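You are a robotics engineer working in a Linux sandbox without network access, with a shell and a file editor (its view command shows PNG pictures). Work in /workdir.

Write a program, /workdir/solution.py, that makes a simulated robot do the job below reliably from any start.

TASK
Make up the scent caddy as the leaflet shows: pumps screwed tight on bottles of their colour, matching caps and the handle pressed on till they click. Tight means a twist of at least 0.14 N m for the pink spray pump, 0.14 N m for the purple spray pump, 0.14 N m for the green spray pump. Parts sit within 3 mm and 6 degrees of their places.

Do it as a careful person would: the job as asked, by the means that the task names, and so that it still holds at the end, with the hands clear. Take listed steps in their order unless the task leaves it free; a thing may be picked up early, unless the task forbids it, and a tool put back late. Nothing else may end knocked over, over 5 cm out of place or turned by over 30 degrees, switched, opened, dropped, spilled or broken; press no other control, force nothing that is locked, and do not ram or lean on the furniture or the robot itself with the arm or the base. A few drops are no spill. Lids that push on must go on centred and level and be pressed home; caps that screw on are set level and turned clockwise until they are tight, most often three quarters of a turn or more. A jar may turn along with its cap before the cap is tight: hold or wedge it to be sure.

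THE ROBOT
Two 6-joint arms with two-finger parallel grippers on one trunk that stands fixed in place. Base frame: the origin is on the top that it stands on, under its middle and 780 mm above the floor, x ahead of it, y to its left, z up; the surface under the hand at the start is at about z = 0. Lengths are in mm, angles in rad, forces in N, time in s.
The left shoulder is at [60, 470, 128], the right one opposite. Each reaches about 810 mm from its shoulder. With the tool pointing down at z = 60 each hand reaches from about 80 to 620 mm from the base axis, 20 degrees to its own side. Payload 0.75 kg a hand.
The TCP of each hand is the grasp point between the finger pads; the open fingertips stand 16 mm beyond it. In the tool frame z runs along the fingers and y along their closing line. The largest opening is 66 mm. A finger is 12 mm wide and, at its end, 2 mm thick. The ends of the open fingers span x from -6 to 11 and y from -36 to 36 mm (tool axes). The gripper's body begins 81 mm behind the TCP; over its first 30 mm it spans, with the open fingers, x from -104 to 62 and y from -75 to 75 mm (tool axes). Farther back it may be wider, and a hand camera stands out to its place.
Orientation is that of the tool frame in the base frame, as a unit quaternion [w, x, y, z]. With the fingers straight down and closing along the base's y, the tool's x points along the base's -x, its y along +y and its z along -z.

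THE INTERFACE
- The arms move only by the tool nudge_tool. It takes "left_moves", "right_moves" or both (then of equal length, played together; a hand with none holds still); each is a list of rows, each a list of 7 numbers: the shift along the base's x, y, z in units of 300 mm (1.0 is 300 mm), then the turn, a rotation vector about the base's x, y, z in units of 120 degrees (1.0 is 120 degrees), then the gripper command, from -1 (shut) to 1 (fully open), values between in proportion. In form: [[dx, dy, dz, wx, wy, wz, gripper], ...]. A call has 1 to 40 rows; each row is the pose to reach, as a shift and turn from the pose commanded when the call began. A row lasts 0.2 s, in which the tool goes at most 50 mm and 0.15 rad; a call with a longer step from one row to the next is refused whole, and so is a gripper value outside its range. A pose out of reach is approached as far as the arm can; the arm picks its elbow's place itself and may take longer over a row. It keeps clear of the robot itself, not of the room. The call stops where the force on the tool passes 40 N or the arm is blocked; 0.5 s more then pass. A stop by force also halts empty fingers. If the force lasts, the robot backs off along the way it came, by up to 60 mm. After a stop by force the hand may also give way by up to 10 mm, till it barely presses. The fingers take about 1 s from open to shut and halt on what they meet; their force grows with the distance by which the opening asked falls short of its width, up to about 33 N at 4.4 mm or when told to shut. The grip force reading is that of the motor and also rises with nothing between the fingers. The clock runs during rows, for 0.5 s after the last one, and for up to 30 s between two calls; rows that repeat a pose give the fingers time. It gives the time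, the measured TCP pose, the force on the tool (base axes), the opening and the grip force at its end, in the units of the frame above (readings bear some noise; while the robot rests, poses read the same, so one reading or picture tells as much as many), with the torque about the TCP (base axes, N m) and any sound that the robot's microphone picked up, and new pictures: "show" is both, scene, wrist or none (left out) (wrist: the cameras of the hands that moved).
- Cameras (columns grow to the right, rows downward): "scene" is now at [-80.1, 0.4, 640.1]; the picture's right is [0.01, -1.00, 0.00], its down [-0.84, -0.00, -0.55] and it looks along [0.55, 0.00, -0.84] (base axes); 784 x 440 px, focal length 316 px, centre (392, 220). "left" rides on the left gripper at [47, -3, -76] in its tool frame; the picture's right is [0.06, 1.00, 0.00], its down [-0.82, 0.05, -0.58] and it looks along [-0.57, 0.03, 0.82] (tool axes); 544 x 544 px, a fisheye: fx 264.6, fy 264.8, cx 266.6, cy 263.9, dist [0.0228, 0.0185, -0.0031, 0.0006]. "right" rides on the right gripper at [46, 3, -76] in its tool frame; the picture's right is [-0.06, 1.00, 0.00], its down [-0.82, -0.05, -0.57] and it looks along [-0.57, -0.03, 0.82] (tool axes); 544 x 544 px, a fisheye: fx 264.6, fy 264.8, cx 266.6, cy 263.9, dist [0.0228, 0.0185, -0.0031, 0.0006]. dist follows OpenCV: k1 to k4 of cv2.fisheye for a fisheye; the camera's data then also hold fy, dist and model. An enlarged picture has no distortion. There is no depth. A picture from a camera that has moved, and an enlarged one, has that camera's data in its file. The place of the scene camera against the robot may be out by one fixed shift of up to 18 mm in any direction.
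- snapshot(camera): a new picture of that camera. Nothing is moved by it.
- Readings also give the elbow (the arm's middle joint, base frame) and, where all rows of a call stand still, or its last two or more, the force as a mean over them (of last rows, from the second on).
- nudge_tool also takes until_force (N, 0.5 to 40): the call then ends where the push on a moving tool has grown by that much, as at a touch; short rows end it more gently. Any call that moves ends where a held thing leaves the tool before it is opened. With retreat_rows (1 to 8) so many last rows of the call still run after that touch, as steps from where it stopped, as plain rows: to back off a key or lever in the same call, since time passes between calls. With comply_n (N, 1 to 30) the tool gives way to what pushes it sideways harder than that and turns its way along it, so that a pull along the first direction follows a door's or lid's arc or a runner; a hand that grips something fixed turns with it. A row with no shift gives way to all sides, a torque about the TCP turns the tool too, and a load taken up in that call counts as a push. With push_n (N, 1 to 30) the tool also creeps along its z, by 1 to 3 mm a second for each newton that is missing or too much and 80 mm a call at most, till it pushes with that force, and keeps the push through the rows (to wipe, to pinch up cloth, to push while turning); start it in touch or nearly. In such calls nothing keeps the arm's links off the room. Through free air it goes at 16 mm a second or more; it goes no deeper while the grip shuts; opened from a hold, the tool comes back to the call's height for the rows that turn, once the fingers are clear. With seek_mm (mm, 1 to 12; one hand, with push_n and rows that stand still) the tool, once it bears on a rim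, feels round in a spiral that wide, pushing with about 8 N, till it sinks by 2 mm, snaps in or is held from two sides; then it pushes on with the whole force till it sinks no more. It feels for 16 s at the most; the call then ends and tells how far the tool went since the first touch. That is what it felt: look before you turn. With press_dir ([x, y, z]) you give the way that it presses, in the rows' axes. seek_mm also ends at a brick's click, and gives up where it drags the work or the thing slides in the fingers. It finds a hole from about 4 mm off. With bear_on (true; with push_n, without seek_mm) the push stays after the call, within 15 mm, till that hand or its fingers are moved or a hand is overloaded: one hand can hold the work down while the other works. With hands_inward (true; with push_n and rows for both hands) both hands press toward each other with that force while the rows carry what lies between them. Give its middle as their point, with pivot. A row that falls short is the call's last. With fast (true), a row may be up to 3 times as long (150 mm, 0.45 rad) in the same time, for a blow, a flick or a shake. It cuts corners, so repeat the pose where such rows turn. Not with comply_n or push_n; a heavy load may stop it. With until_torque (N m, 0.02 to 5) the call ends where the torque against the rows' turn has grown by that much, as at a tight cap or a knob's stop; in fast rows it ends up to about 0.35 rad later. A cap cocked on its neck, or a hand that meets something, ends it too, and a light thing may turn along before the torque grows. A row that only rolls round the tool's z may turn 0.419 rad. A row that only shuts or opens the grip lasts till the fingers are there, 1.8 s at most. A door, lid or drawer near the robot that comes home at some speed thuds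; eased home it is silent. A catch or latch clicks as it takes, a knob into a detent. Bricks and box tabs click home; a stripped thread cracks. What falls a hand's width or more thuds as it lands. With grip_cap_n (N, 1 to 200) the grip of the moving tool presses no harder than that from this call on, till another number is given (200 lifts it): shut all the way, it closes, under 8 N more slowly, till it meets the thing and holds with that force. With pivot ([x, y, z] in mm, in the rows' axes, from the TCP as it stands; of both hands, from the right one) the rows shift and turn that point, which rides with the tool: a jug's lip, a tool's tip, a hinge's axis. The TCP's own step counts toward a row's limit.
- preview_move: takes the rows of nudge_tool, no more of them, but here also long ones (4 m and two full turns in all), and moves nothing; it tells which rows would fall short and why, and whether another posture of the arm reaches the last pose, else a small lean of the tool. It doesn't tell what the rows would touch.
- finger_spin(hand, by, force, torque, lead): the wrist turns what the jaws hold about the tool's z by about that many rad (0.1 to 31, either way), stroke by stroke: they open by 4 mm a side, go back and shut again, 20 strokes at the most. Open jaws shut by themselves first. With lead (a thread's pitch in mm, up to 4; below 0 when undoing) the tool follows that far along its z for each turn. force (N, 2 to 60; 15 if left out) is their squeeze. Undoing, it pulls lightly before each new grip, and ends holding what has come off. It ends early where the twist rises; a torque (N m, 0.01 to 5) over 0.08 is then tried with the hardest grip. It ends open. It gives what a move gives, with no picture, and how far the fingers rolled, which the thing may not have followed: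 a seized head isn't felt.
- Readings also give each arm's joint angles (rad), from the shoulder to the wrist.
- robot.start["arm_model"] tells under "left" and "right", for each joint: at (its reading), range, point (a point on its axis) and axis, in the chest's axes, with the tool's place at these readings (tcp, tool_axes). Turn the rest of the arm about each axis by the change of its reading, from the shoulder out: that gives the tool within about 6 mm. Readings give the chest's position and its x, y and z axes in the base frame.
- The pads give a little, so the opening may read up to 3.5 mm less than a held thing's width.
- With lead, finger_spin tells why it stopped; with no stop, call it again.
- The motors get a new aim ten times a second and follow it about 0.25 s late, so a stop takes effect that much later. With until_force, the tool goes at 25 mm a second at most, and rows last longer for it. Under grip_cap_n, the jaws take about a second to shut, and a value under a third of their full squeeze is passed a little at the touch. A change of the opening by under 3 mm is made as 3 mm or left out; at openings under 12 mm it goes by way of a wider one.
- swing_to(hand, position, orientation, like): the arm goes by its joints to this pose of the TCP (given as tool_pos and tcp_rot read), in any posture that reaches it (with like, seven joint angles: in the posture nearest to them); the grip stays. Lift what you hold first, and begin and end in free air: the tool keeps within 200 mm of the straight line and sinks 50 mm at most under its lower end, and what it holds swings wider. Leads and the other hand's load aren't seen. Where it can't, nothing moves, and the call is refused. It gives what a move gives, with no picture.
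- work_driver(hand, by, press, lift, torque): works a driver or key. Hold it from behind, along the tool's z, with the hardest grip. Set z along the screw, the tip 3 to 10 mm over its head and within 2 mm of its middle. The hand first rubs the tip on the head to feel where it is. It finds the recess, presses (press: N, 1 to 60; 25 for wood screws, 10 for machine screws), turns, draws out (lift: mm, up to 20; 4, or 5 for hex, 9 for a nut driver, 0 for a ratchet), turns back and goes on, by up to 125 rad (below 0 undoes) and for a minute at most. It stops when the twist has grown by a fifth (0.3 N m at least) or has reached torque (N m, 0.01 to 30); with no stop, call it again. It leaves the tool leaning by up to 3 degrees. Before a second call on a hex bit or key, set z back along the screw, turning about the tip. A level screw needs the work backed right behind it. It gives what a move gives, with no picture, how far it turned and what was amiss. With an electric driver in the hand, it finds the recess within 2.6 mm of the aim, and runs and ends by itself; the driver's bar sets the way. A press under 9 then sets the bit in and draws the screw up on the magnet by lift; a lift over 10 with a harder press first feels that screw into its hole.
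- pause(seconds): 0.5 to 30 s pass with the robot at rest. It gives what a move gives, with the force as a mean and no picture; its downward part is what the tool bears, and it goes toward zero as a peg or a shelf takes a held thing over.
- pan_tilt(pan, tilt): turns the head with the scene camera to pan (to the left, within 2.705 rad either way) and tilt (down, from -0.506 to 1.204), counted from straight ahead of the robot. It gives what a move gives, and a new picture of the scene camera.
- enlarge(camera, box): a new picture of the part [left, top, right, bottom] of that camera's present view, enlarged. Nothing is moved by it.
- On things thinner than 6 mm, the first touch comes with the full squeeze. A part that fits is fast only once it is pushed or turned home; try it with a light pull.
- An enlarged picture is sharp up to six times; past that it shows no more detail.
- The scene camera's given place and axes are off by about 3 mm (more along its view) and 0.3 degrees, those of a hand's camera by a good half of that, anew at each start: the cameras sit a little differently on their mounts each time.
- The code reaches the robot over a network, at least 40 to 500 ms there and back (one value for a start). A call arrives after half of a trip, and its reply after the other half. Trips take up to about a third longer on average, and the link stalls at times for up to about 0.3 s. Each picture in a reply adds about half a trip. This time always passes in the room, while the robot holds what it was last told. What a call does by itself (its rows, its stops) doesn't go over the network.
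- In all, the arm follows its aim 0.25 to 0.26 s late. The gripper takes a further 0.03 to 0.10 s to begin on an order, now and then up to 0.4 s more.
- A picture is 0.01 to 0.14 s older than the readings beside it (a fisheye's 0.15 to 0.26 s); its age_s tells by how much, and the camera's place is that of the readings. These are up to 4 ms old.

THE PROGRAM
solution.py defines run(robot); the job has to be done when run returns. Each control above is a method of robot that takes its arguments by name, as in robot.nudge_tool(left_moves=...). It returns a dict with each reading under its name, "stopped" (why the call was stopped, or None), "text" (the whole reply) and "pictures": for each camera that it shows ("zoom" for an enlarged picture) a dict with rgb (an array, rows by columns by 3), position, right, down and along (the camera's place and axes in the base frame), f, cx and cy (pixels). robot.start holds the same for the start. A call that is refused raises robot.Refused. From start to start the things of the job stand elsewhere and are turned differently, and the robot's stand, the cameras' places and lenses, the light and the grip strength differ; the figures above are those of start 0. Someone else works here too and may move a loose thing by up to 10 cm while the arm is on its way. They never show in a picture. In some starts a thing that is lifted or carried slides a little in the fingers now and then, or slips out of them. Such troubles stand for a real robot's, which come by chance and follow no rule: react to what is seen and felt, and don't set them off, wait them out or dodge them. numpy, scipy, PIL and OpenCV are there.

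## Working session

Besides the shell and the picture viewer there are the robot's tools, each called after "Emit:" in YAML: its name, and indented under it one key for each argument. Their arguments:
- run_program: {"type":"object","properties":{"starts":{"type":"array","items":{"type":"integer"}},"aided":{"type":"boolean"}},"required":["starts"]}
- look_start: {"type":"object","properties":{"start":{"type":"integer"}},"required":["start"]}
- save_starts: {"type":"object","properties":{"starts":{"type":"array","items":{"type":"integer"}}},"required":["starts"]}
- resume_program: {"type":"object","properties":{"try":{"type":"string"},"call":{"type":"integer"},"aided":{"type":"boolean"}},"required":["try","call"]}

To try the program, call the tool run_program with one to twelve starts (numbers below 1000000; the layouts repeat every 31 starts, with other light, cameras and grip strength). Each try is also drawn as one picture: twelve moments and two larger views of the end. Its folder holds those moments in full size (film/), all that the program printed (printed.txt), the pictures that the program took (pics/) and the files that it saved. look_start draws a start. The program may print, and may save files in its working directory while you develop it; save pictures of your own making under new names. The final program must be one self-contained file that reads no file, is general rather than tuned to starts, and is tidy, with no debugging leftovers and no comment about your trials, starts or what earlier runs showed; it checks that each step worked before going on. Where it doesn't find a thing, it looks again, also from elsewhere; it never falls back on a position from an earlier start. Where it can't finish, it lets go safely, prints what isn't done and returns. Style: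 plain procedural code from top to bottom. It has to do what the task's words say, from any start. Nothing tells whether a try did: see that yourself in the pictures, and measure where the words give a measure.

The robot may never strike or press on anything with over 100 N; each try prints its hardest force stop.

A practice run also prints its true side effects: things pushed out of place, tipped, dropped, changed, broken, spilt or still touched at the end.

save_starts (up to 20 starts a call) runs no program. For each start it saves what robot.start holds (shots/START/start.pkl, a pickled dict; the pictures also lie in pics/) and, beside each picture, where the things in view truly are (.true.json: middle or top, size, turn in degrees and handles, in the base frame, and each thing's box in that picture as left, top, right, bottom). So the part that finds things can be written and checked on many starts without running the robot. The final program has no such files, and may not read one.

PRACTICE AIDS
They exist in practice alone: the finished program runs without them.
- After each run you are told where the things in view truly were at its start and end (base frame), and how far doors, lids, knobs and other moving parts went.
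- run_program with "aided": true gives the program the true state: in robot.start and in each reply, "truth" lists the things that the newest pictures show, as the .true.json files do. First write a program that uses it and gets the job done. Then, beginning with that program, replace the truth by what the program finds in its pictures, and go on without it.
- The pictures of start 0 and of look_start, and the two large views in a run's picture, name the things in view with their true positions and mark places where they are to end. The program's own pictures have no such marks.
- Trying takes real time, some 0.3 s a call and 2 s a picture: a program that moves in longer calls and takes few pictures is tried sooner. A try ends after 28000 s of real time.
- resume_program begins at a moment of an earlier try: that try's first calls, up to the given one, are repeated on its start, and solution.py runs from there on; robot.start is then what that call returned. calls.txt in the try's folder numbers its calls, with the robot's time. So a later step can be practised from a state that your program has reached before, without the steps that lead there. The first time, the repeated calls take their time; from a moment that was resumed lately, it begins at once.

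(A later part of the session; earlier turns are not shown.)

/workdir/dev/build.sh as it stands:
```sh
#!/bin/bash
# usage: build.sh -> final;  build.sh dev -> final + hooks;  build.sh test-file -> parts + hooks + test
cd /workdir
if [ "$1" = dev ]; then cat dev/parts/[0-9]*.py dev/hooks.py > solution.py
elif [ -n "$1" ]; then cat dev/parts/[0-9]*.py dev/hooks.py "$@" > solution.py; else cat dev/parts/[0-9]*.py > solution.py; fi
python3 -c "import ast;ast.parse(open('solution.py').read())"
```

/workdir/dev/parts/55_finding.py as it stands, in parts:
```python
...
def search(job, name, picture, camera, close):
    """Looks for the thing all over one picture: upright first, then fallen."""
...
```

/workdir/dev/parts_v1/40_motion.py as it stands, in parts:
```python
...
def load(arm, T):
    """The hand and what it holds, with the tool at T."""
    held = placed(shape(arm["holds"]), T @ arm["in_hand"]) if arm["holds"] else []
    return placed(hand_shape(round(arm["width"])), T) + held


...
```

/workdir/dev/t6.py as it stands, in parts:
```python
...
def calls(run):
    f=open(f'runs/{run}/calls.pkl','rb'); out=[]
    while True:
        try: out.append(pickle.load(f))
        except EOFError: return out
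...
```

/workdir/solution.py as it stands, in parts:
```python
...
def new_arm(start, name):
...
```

View /workdir/runs/022_start1/film.png

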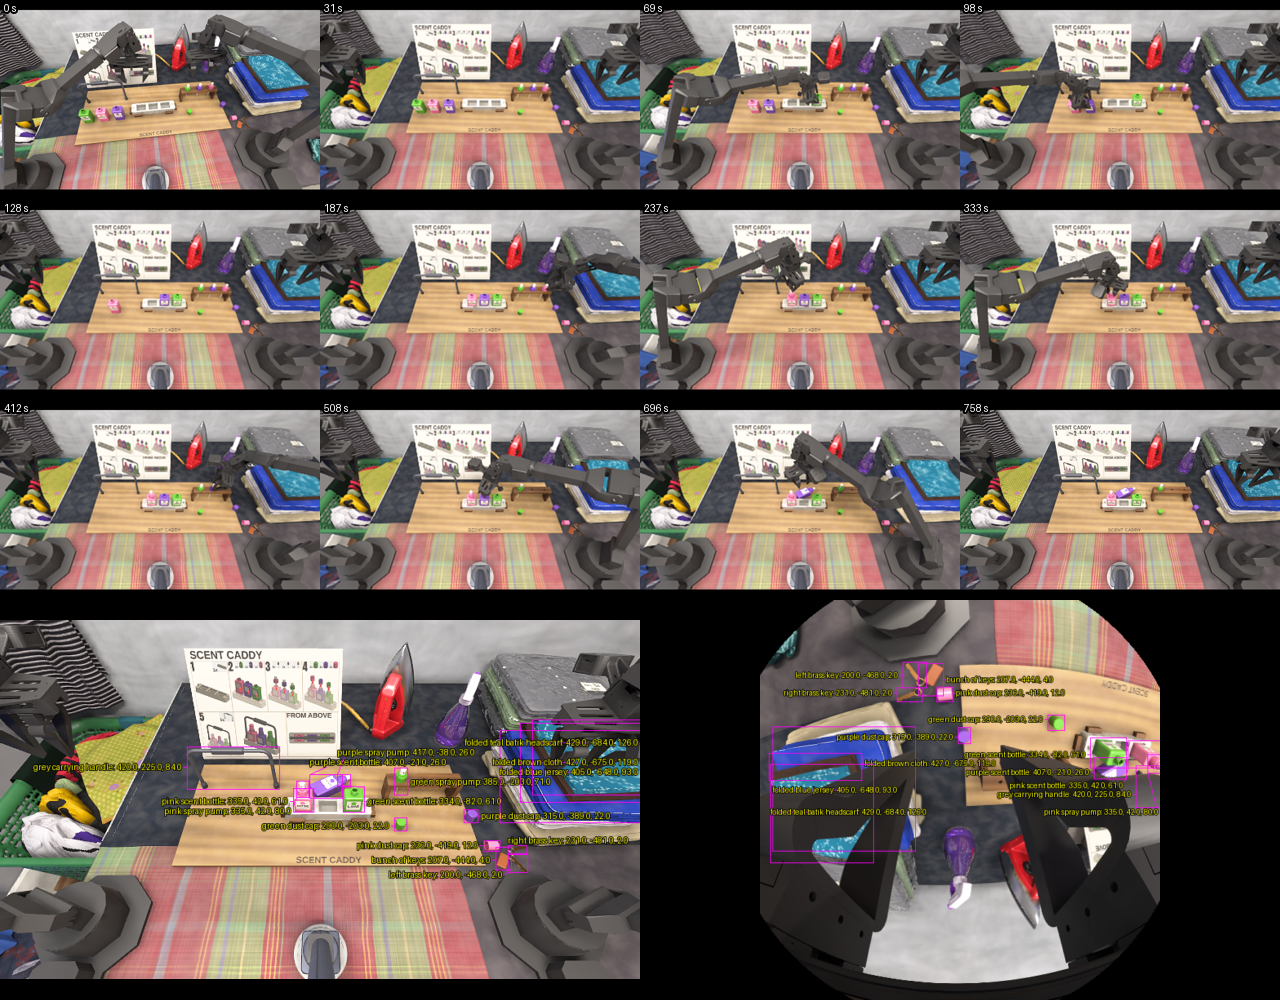

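```bash
cd /workdir && dev/lg 022_start1 "> screw_tight pink" "< screw_tight pink" 150 | grep -v "fit 0\|TRUTH\|grip_cap" | tail -40 | cut -c1-150; echo; dev/lg 022_start1 "> screw_tight purple" "\[477\] *UNSEEN" 170 | grep -v "grip_cap" | cut -c1-170
```

```text
[191] miss rise 0 beside 0.9 above -1.5 Fz 2.4
[191] > turn_till_tight left
[192] t=248 left [ 0.1 0.1 2.5 4.8 3.5 158.8] -> [330.6 39.9 115.9] F [ 0.4 -0.4 -0.2] w 42.1 
[193] t=249 left [ 0. 0. 0. -0.2 -0.1 -5.7] -> [330.9 39.7 115.8] F [ 3.7 -3.5 1.5] w 42.1 
[198] twist 0.089 q6 -2.67 z 115.8
[201] t=266 left [-0.1 -0.1 -2.5 1.8 1.3 58.4] {'until_torque': 0.08} -> [331.9 40.8 113.5] F [ 2.2 -2.9 1.1] w 24.1 
[202] t=268 left [ 0. 0. 0. -0.2 -0.1 -5.2] -> [331.8 40.7 113.5] F [ 2.8 -4.1 1.2] w 24.1 
[207] twist 0.133 q6 2.68 z 113.5
[208] t=275 left [ 0. 0. 0. -0. -0. 0.] -> [331.5 41. 113.5] F [ 0.2 -1. 0. ] w 42.1 
[209] t=279 left [ 0.1 0.1 4. -1.5 -1.1 -48.3] -> [331.6 41.5 114.9] F [-2.6 3.6 -1.6] w 42.1 
[210] t=281 left [ 0. 0. 0. -0.2 -0.1 -5.7] -> [332.1 40.6 114.7] F [ 2.6 -4. 0.8] w 42.1 
[215] twist 0.101 q6 -2.66 z 114.7
[218] t=298 left [-0.1 -0.1 -2.5 1.8 1.3 58.6] {'until_torque': 0.08} -> [331.5 40.4 114.8] F [0.9 0. 1.5] w 24.8 
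[219] t=300 left [ 0. 0. 0. -0.2 -0.1 -5.2] -> [331.5 40.3 114.8] F [ 1.5 -3.3 1.5] w 24.8 
[224] twist 0.118 q6 2.69 z 114.8
[225] t=307 left [ 0. 0. 0. -0. -0. -0.] -> [331.2 40.6 114.8] F [-0.5 0.3 -0.3] w 41.8 
[226] t=311 left [ 0.1 0.1 4. -1.5 -1.1 -47.9] -> [330.2 41.5 115.5] F [-2.4 2.9 -1.4] w 41.8 
[227] t=313 left [ 0. 0. 0. -0.2 -0.1 -5.7] -> [330.2 41.6 115.5] F [-3.1 3.3 -1.7] w 41.8 
[232] twist 0.078 q6 -2.65 z 115.5
[235] t=333 left [-0.1 -0.1 -2.5 1.8 1.3 59.3] {'until_torque': 0.08} -> [331.2 39.6 115.8] F [-0.7 0.4 -0.3] w 25.6 
[236] t=335 left [ 0. 0. 0. -0.2 -0.1 -5.2] -> [331.1 39.6 115.8] F [ 0.3 -0.4 0. ] w 25.6 
[241] twist 0.125 q6 2.68 z 115.8
[242] t=342 left [ 0. 0. 0. -0. -0. -0.] -> [331.7 39.8 115.8] F [ 1. -3.1 1.6] w 41.8 
[243] t=346 left [ 0.1 0.1 4. -1.5 -1.1 -48.5] -> [330.6 40.3 117. ] F [-0.5 0. -1.1] w 41.8 
[244] t=348 left [ 0. 0. 0. -0.2 -0.1 -5.7] -> [330.9 39.9 117.1] F [ 1.4 -3.8 0.6] w 41.8 
[249] twist 0.078 q6 -2.65 z 117.1
[252] t=363 left [-0.1 -0.1 -2.5 1.8 1.3 59.3] {'until_torque': 0.08} -> [330.9 40.5 116.9] F [0.1 0.5 1.1] w 25.9 
[252] text: stopped in row 19 (left hand): the torque grew by the amount asked; the commanded pose is now the measured one
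[253] t=365 left [ 0. 0. 0. -0.2 -0. -5.2] -> [330.5 40.4 116.7] F [ 0.8 -1.6 1.9] w 25.9 
[258] twist 0.164 q6 -0.01 z 116.7
[259] t=372 left [ 0. 0. 0. -0.2 -0. -5.2] -> [331.2 40.6 116.6] F [ 2. -2.4 0.9] w 25.6 
[264] twist 0.205 q6 0.08 z 116.6
[265] t=378 left [ 0. 0. 0. -0.2 -0. -5.2] -> [330.9 41.4 116.8] F [ 0.5 -1. 0.7] w 25.6 
[270] twist 0.350 q6 0.16 z 116.8
[271] t=386 left [0. 0. 0. 0. 0. 0.] -> [331.2 40.9 116.8] F [ 0.1 -0.5 0.8] w 41.4 
[271] < turn_till_tight left True t=386 cpu=0
[272] t=388 left [ 0.1 -1.4 1.9 -0.4 -0. 0. ] -> [330.9 39.8 120. ] F [-3.3 5.7 -0.6] w 41.4 
[273] t=390 left [ 0.6 -0.1 59.3 -0.7 -0.5 -0. ] -> [331.9 38.4 172.6] F [-2.1 2.9 -2.6] w 41.4 
[275] place pink pump [ 1.1 0.7 -7.7] lean 1.4 heading -0.0 True
[275] < screw_tight pink pump t=390 cpu=3

[392] > screw_tight purple pump
[393] t=518 right [0. 0. 0. 0. 0. 0.] -> [334.5 -21.2 183.9] F [-0.4 0.6 -3.5] w 42.5 
[394] t=520 right [ -6.2 0.8 -13.8 -15.6 8. -1.5] -> [334.7 -20.2 174.6] F [ 7.4 11.7 2.4] w 42.5 
[396] fit 0 right:[ 0. 0.4 -0.1 0.1 -0.1 0. ] board=0.81/1195
[397] t=523 right [ -2. -2.8 -21.4 -0.4 0.9 -0.2] -> [331.1 -23.4 153.1] F [ 8. 13.5 2.5] w 42.5 
[399] fit 0 right:[-0.1 -0.2 -0. -0. 0. -0.1] board=0.79/1165
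[399] miss rise 34 beside 0.9 above 34.0 Fz 2.5
[400] t=525 right [ 2.5 0. -16.8 0.3 0.2 0.6] -> [330.1 -22.3 136.6] F [5.1 8.9 0.5] w 42.5 
[402] fit 0 right:[ 0.5 0.4 -0.1 0.1 -0.1 0. ] board=0.79/1134
[402] miss rise 17 beside 1.1 above 17.6 Fz 0.5
[403] t=528 right [ 2.1 -0.3 -23.2 -0.7 0.1 -0.7] -> [330.9 -22.3 118.7] F [4.7 8.6 1.8] w 42.5 
[405] fit 0 right:[ 0.1 0.1 0.9 -0. 0. -0. ] board=0.78/1132
[405] miss rise 0 beside 0.5 above -0.0 Fz 1.8
[405] > turn_till_tight right
[406] t=531 right [ -0. -0. 1. -1.9 -5.5 160. ] -> [331.4 -23.1 117.5] F [3.5 7.4 0.9] w 42.5 
[407] t=533 right [ 0. 0. 0. 0.1 0.2 -5.7] -> [331.9 -22.9 117.5] F [5.7 9.2 1.4] w 42.5 
[412] twist 0.096 q6 -2.65 z 117.5
[415] t=552 right [ 0. 0.1 -2.5 -0.7 -2. 59.1] {'until_torque': 0.08} -> [331.8 -22.6 119.2] F [ 0.9 1.6 -1.6] w 25.6 
[416] t=553 right [ 0. 0. 0. 0.1 0.2 -5.2] -> [332.1 -23.1 119.2] F [ 0.8 0.8 -0.5] w 25.6 
[421] twist 0.090 q6 2.69 z 119.2
[422] t=560 right [ 0. 0. 0. -0. -0. 0.] -> [332.5 -23.1 117.5] F [5.4 7.7 2. ] w 41.8 
[423] t=565 right [ -0. -0.1 2.6 0.6 1.7 -48.1] -> [331.4 -25. 117.2] F [-0.9 -0.5 -2. ] w 41.8 
[424] t=566 right [ 0. 0. 0. 0.1 0.2 -5.7] -> [331.4 -24.6 117.2] F [-0.5 -0.2 -1.7] w 41.8 
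[429] twist 0.091 q6 -2.66 z 117.2
[432] t=586 right [ 0. 0.1 -2.5 -0.7 -2. 58.8] {'until_torque': 0.08} -> [331.9 -22.3 119. ] F [3.7 6. 1.9] w 25.6 
[433] t=588 right [ 0. 0. 0. 0.1 0.2 -5.2] -> [332.1 -23. 118.9] F [2.1 5. 0.7] w 25.6 
[438] twist 0.094 q6 2.69 z 118.9
[439] t=595 right [0. 0. 0. 0. 0. 0.] -> [332.3 -22.8 117.6] F [4.2 8.7 1.9] w 41.8 
[440] t=600 right [ -0. -0.1 2.5 0.6 1.7 -48.3] -> [331.7 -24.8 117.7] F [-1.8 -0.5 -1.3] w 41.8 
[441] t=601 right [ 0. 0. 0. 0.1 0.2 -5.7] -> [332. -23.8 117.7] F [2. 3.8 0.1] w 41.8 
[446] twist 0.091 q6 -2.65 z 117.8
[449] t=618 right [ 0. 0.1 -2.5 -0.7 -2. 59.3] {'until_torque': 0.08} -> [332.3 -23.1 118. ] F [4.9 8. 2.5] w 24.5 
[450] t=620 right [ 0. 0. 0. 0.1 0.2 -5.2] -> [332.4 -23.6 117.5] F [-3.6 -5.6 -2.2] w 24.5 
[455] twist 0.119 q6 2.69 z 117.6
[456] t=627 right [ 0. 0. 0. 0. -0. 0.] -> [332.8 -23.5 117.6] F [2.2 4. 0.3] w 42.5 
[457] t=631 right [ -0. -0.1 2.5 0.6 1.7 -48.1] -> [332.2 -25.5 117.7] F [-2.8 -4.5 -2.9] w 42.5 
[458] t=633 right [ 0. 0. 0. 0.1 0.2 -5.7] -> [332.2 -25.3 117.7] F [-1.3 -3.3 -2.3] w 42.5 
[463] twist 0.098 q6 -2.66 z 117.7
[466] t=647 right [ 0. 0.1 -2.5 -0.7 -2. 58.7] {'until_torque': 0.08} -> [330.9 -22.6 118.1] F [2.8 8. 1.5] w 24.5 
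[466] text: stopped in row 21 (right hand): the torque grew by the amount asked; the commanded pose is now the measured one
[467] t=648 right [ 0. 0. 0. -0. 0.1 -5.2] -> [330.4 -23.3 118. ] F [2.9 2.8 1. ] w 24.5 
[472] twist 0.335 q6 0.30 z 118.0
[473] t=655 right [0. 0. 0. 0. 0. 0.] -> [331.1 -22.5 117.9] F [3.9 6.3 1.8] w 42.5 
[473] < turn_till_tight right True t=655 cpu=0
[474] t=658 right [ 0.5 0.8 1.8 0.2 -0.2 0.4] -> [330.8 -23. 117.9] F [-1. -2.8 -2.2] w 42.5 
[475] t=660 right [ 0.7 0.1 54.8 0.5 -0.3 -0. ] -> [331.4 -21.9 176.7] F [ -8. -11.6 -4.3] w 42.5 
[477] fit 0 right:[-0.4 -0.8 -1.2 -0. 0. 0.1] purple pump:[-0. 0.7 -0.8 -1.5 -0.2 0. ] board=0.85/1231 purple pump=0.15/102
[477] fit 1 right:[-0.4 -0.9 -1.2 0. 0. 0.1] purple pump:[-0.9 1.3 4.5 -2.7 -3. 0.1] board=0.87/1228 purple pump=0.26/110
[477] UNSEEN ['purple pump']
```

```bash
cd /workdir && dev/lg 022_start1 "\[477\] *UNSEEN" "\[507\] *UNSEEN" 200 | grep -v "grip_cap" | cut -c1-200 | head -24; ls runs/022_start1/*.jpg; python3 - <<'EOF'
import pickle
f=open('/workdir/runs/022_start1/calls.pkl','rb'); i=0
while True:
    try: c,a,r=pickle.load(f)
    except EOFError: break
    i+=1
    if r.get('heard') or 473<=i<=477: print(i,c,r.get('heard'),r.get('time'),r.get('right_force'),r.get('right_moment'))
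EOF
```

```text
[477] UNSEEN ['purple pump']
[477] TRUTH purple pump [417, -38, 26] yaw -149.0 tilt 90
[478] t=663 right [0. 0. 0. 0. 0. 0.] -> [331.4 -21.9 176.7] F [ -7. -12. -4.7] w 42.5 
[479] t=665 right [ 0.2 -1.2 0.3 -0.8 -0.2 15. ] -> [330.4 -22.3 177.7] F [-6.7 -9.5 -2.8] w 42.5 
[481] fit 0 right:[-0.4 -0.2 -0.9 -0.1 0. 0. ] board=0.86/1193
[482] t=667 right [ 0.6 -1.2 -4.2 1.7 -1.3 -0.6] -> [333.1 -21.3 162.3] F [ 7.6 12.9 2.6] w 42.5 
[484] fit 0 right:[-0.2 -0.5 -0. 0.1 -0. 0. ] board=0.86/1188
[484] miss rise 34 beside 2.1 above 43.4 Fz 2.6
[485] t=670 right [ -2.5 0.3 -38.6 -2. 1.9 -0.5] -> [328.6 -24. 136.1] F [-3.2 -5.8 0.5] w 42.5 
[487] fit 0 right:[ 0.2 0. -0.2 0. 0. 0. ] board=0.84/1139
[487] miss rise 17 beside 2.9 above 17.3 Fz 0.5
[488] t=672 right [ 2.9 2.1 14.8 0.2 -0.7 0.8] -> [331.5 -22.9 148.2] F [ -7.2 -11.2 -3.2] w 42.5 
[489] t=674 right [ -1.3 0.9 -10.6 0.1 0.1 -0.2] -> [332.4 -21.2 136.3] F [3.4 6.2 2.1] w 42.5 
[491] fit 0 right:[ 0.1 0.1 0.3 0. -0. -0. ] board=0.85/1154
[491] miss rise 17 beside 1.9 above 17.5 Fz 2.1
[492] t=677 right [ -1.3 -0.5 -17.7 -0.2 0.3 -0.1] -> [331.5 -22.6 116.9] F [5.3 6.5 2. ] w 42.5 
[494] fit 0 right:[ 0.6 -0.3 -0.2 -0.1 -0.1 -0. ] board=0.85/1123
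[494] miss rise 0 beside 0.2 above -2.3 Fz 2.0
[494] > turn_till_tight right
[495] t=680 right [ -0. -0. 3.3 -0.4 -2.1 160.2] -> [330.3 -24.1 123.4] F [ -5.9 -10.8 -2.6] w 42.5 
[496] t=682 right [ 0. 0. 0. 0. 0.1 -5.7] -> [330.5 -23.6 123.3] F [ -6.8 -10.4 -2.1] w 42.5 
[501] twist 0.101 q6 -2.65 z 123.3
[503] t=691 right [ 0. 0. 0. 0. -0. 0.] -> [331.7 -22.9 123.3] F [ 0.4 -1.8 0.5] w 42.5 
[503] < turn_till_tight right False t=691 cpu=0
runs/022_start1/fit_144.jpg
runs/022_start1/fit_477.jpg
runs/022_start1/fit_507.jpg
runs/022_start1/fit_542.jpg
runs/022_start1/fit_547.jpg
473 nudge_tool None 655.1 [3.9, 6.3, 1.8] [-0.07, 0.12, 0.09]
474 nudge_tool None 657.6 [-1.0, -2.8, -2.2] [0.1, 0.0, 0.07]
475 nudge_tool None 660.0 [-8.0, -11.6, -4.3] [0.09, 0.02, 0.05]
476 snapshot None None None None
477 enlarge None None None None
```

View /workdir/runs/022_start1/fit_477.jpg

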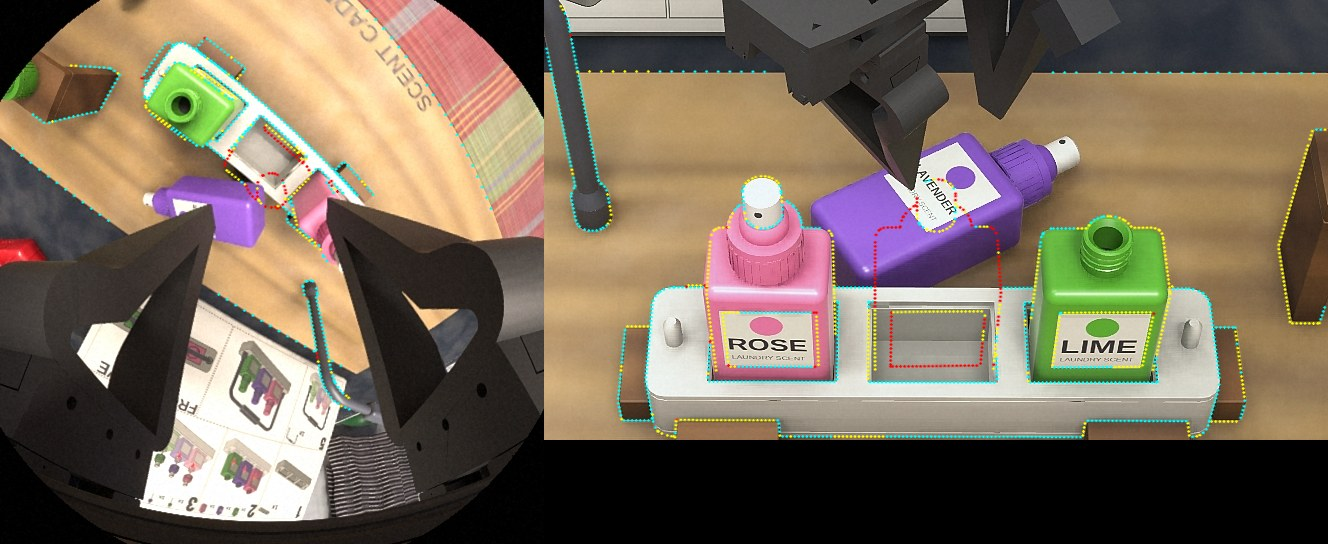

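```bash
cd /workdir && sed -n '404,407p;470,478p' runs/022_start1/calls.txt | cut -c1-150; python3 - <<'EOF'
import pickle
f=open('/workdir/runs/022_start1/calls.pkl','rb'); C=[]
while True:
    try: C.append(pickle.load(f))
    except EOFError: break
for i in (404,405): print(i,C[i-1][:2])
box=C[404][1]['box']
calls=[(i+1,c,a) for i,(c,a,r) in enumerate(C) if 450<=i+1<=475]
src='''CALLS=%r
def run(robot):
    out=open("log.txt","w")
    def show(tag):
        r=robot.enlarge(camera="scene",box=%r)
        print(tag,[(t["name"][7:],t["centre"],t["yaw"],t["tilt"]) for t in r["truth"] if t["name"].startswith("purple s")],file=out,flush=True)
    show("start")
    for n,c,a in CALLS:
        r=getattr(robot,c)(**a)
        if c!="pause":
            print(n,r["time"],r["right_tool_pos"],r["right_width"],r["right_force"],r["right_moment"],r["stopped"],r.get("heard"),file=out); show(n)
    print("\\n"*3000)
'''%(calls,box)
open('/workdir/solution.py','w').write(src)
EOF
```

```text
404 527.6 s snapshot
405 527.8 s enlarge
406 531.1 s nudge_tool
407 532.6 s nudge_tool
470 651.3 s pause
471 652.4 s pause
472 653.5 s pause
473 655.1 s nudge_tool
474 657.6 s nudge_tool
475 660.0 s nudge_tool
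476 660.1 s snapshot
477 660.3 s enlarge
478 662.9 s nudge_tool
404 ('snapshot', {'camera': 'right'})
405 ('enlarge', {'camera': 'scene', 'box': [330.0, 164.0, 475.0, 246.0]})
```

Emit:
resume_program:
  try: "022_start1"
  call: 449
  aided: true

```text
start 1: the program ran to its end; ended at 662 s after 38 calls; force stops 0; side effects: none; picture: runs/023_start1/film.png
truly, at the start (base frame, mm): pink scent bottle middle [305.0, 225.0, 57.0], turned -90.0 degrees; purple scent bottle middle [305.0, 150.0, 57.0], turned -90.0 degrees; green scent bottle middle [305.0, 300.0, 57.0], turned -90.0 degrees; pink spray pump middle [385.0, -327.0, 71.0], turned -90.0 degrees; purple spray pump middle [385.0, -265.0, 71.0], turned -90.0 degrees; green spray pump middle [385.0, -203.0, 71.0], turned -90.0 degrees; pink dust cap middle [236.0, -419.0, 12.0], turned 2.0 degrees; purple dust cap middle [315.0, -389.0, 22.0], turned 129.0 degrees; green dust cap middle [290.0, -203.0, 22.0], turned -90.0 degrees; grey carrying handle middle [420.0, 225.0, 84.0], turned -90.0 degrees; white bottle holder middle [335.0, -20.0, 31.0], turned -90.0 degrees; scent sprayer board middle [345.0, -20.0, 43.0], turned -90.0 degrees; leaflet middle [630.0, 150.0, 133.0], turned -90.0 degrees; spray head middle [624.0, -415.0, 111.0], turned 152.0 degrees; bunch of keys middle [207.0, -444.0, 4.0], turned -90.0 degrees; heat dial middle [674.0, -214.0, 101.0], turned to 0.0 degrees (shut 0.0, open 270.0)
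truly, at the end (base frame, mm): pink scent bottle middle [335.0, 42.0, 61.0], turned -92.0 degrees; purple scent bottle middle [417.0, -21.0, 26.0], turned -154.0 degrees; green scent bottle middle [334.0, -82.0, 61.0], turned -90.0 degrees; pink spray pump middle [335.0, 42.0, 80.0], turned -100.0 degrees; purple spray pump middle [425.0, -38.0, 26.0], turned -154.0 degrees; green spray pump middle [385.0, -203.0, 71.0], turned -90.0 degrees; pink dust cap middle [236.0, -419.0, 12.0], turned 2.0 degrees; purple dust cap middle [315.0, -389.0, 22.0], turned 129.0 degrees; green dust cap middle [290.0, -203.0, 22.0], turned -90.0 degrees; grey carrying handle middle [420.0, 225.0, 84.0], turned -90.0 degrees; white bottle holder middle [335.0, -20.0, 31.0], turned -90.0 degrees; scent sprayer board middle [345.0, -20.0, 43.0], turned -90.0 degrees; leaflet middle [630.0, 150.0, 133.0], turned -90.0 degrees; heat dial middle [674.0, -214.0, 101.0], turned to 0.0 degrees (shut 0.0, open 270.0); red iron middle [692.0, -171.0, 129.0], turned 150.0 degrees
truly, parts that move: heat dial turns from 0 (shut) to 270 (open) degrees: 0 at the start, 0 to 0 on the way, 0 at the end; right brass key turns from -60 (shut) to 60 (open) degrees: -60 at the start, -60 to -60 on the way, -60 at the end; left brass key turns from -60 (shut) to 60 (open) degrees: -60 at the start, -60 to -60 on the way, -60 at the end
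```

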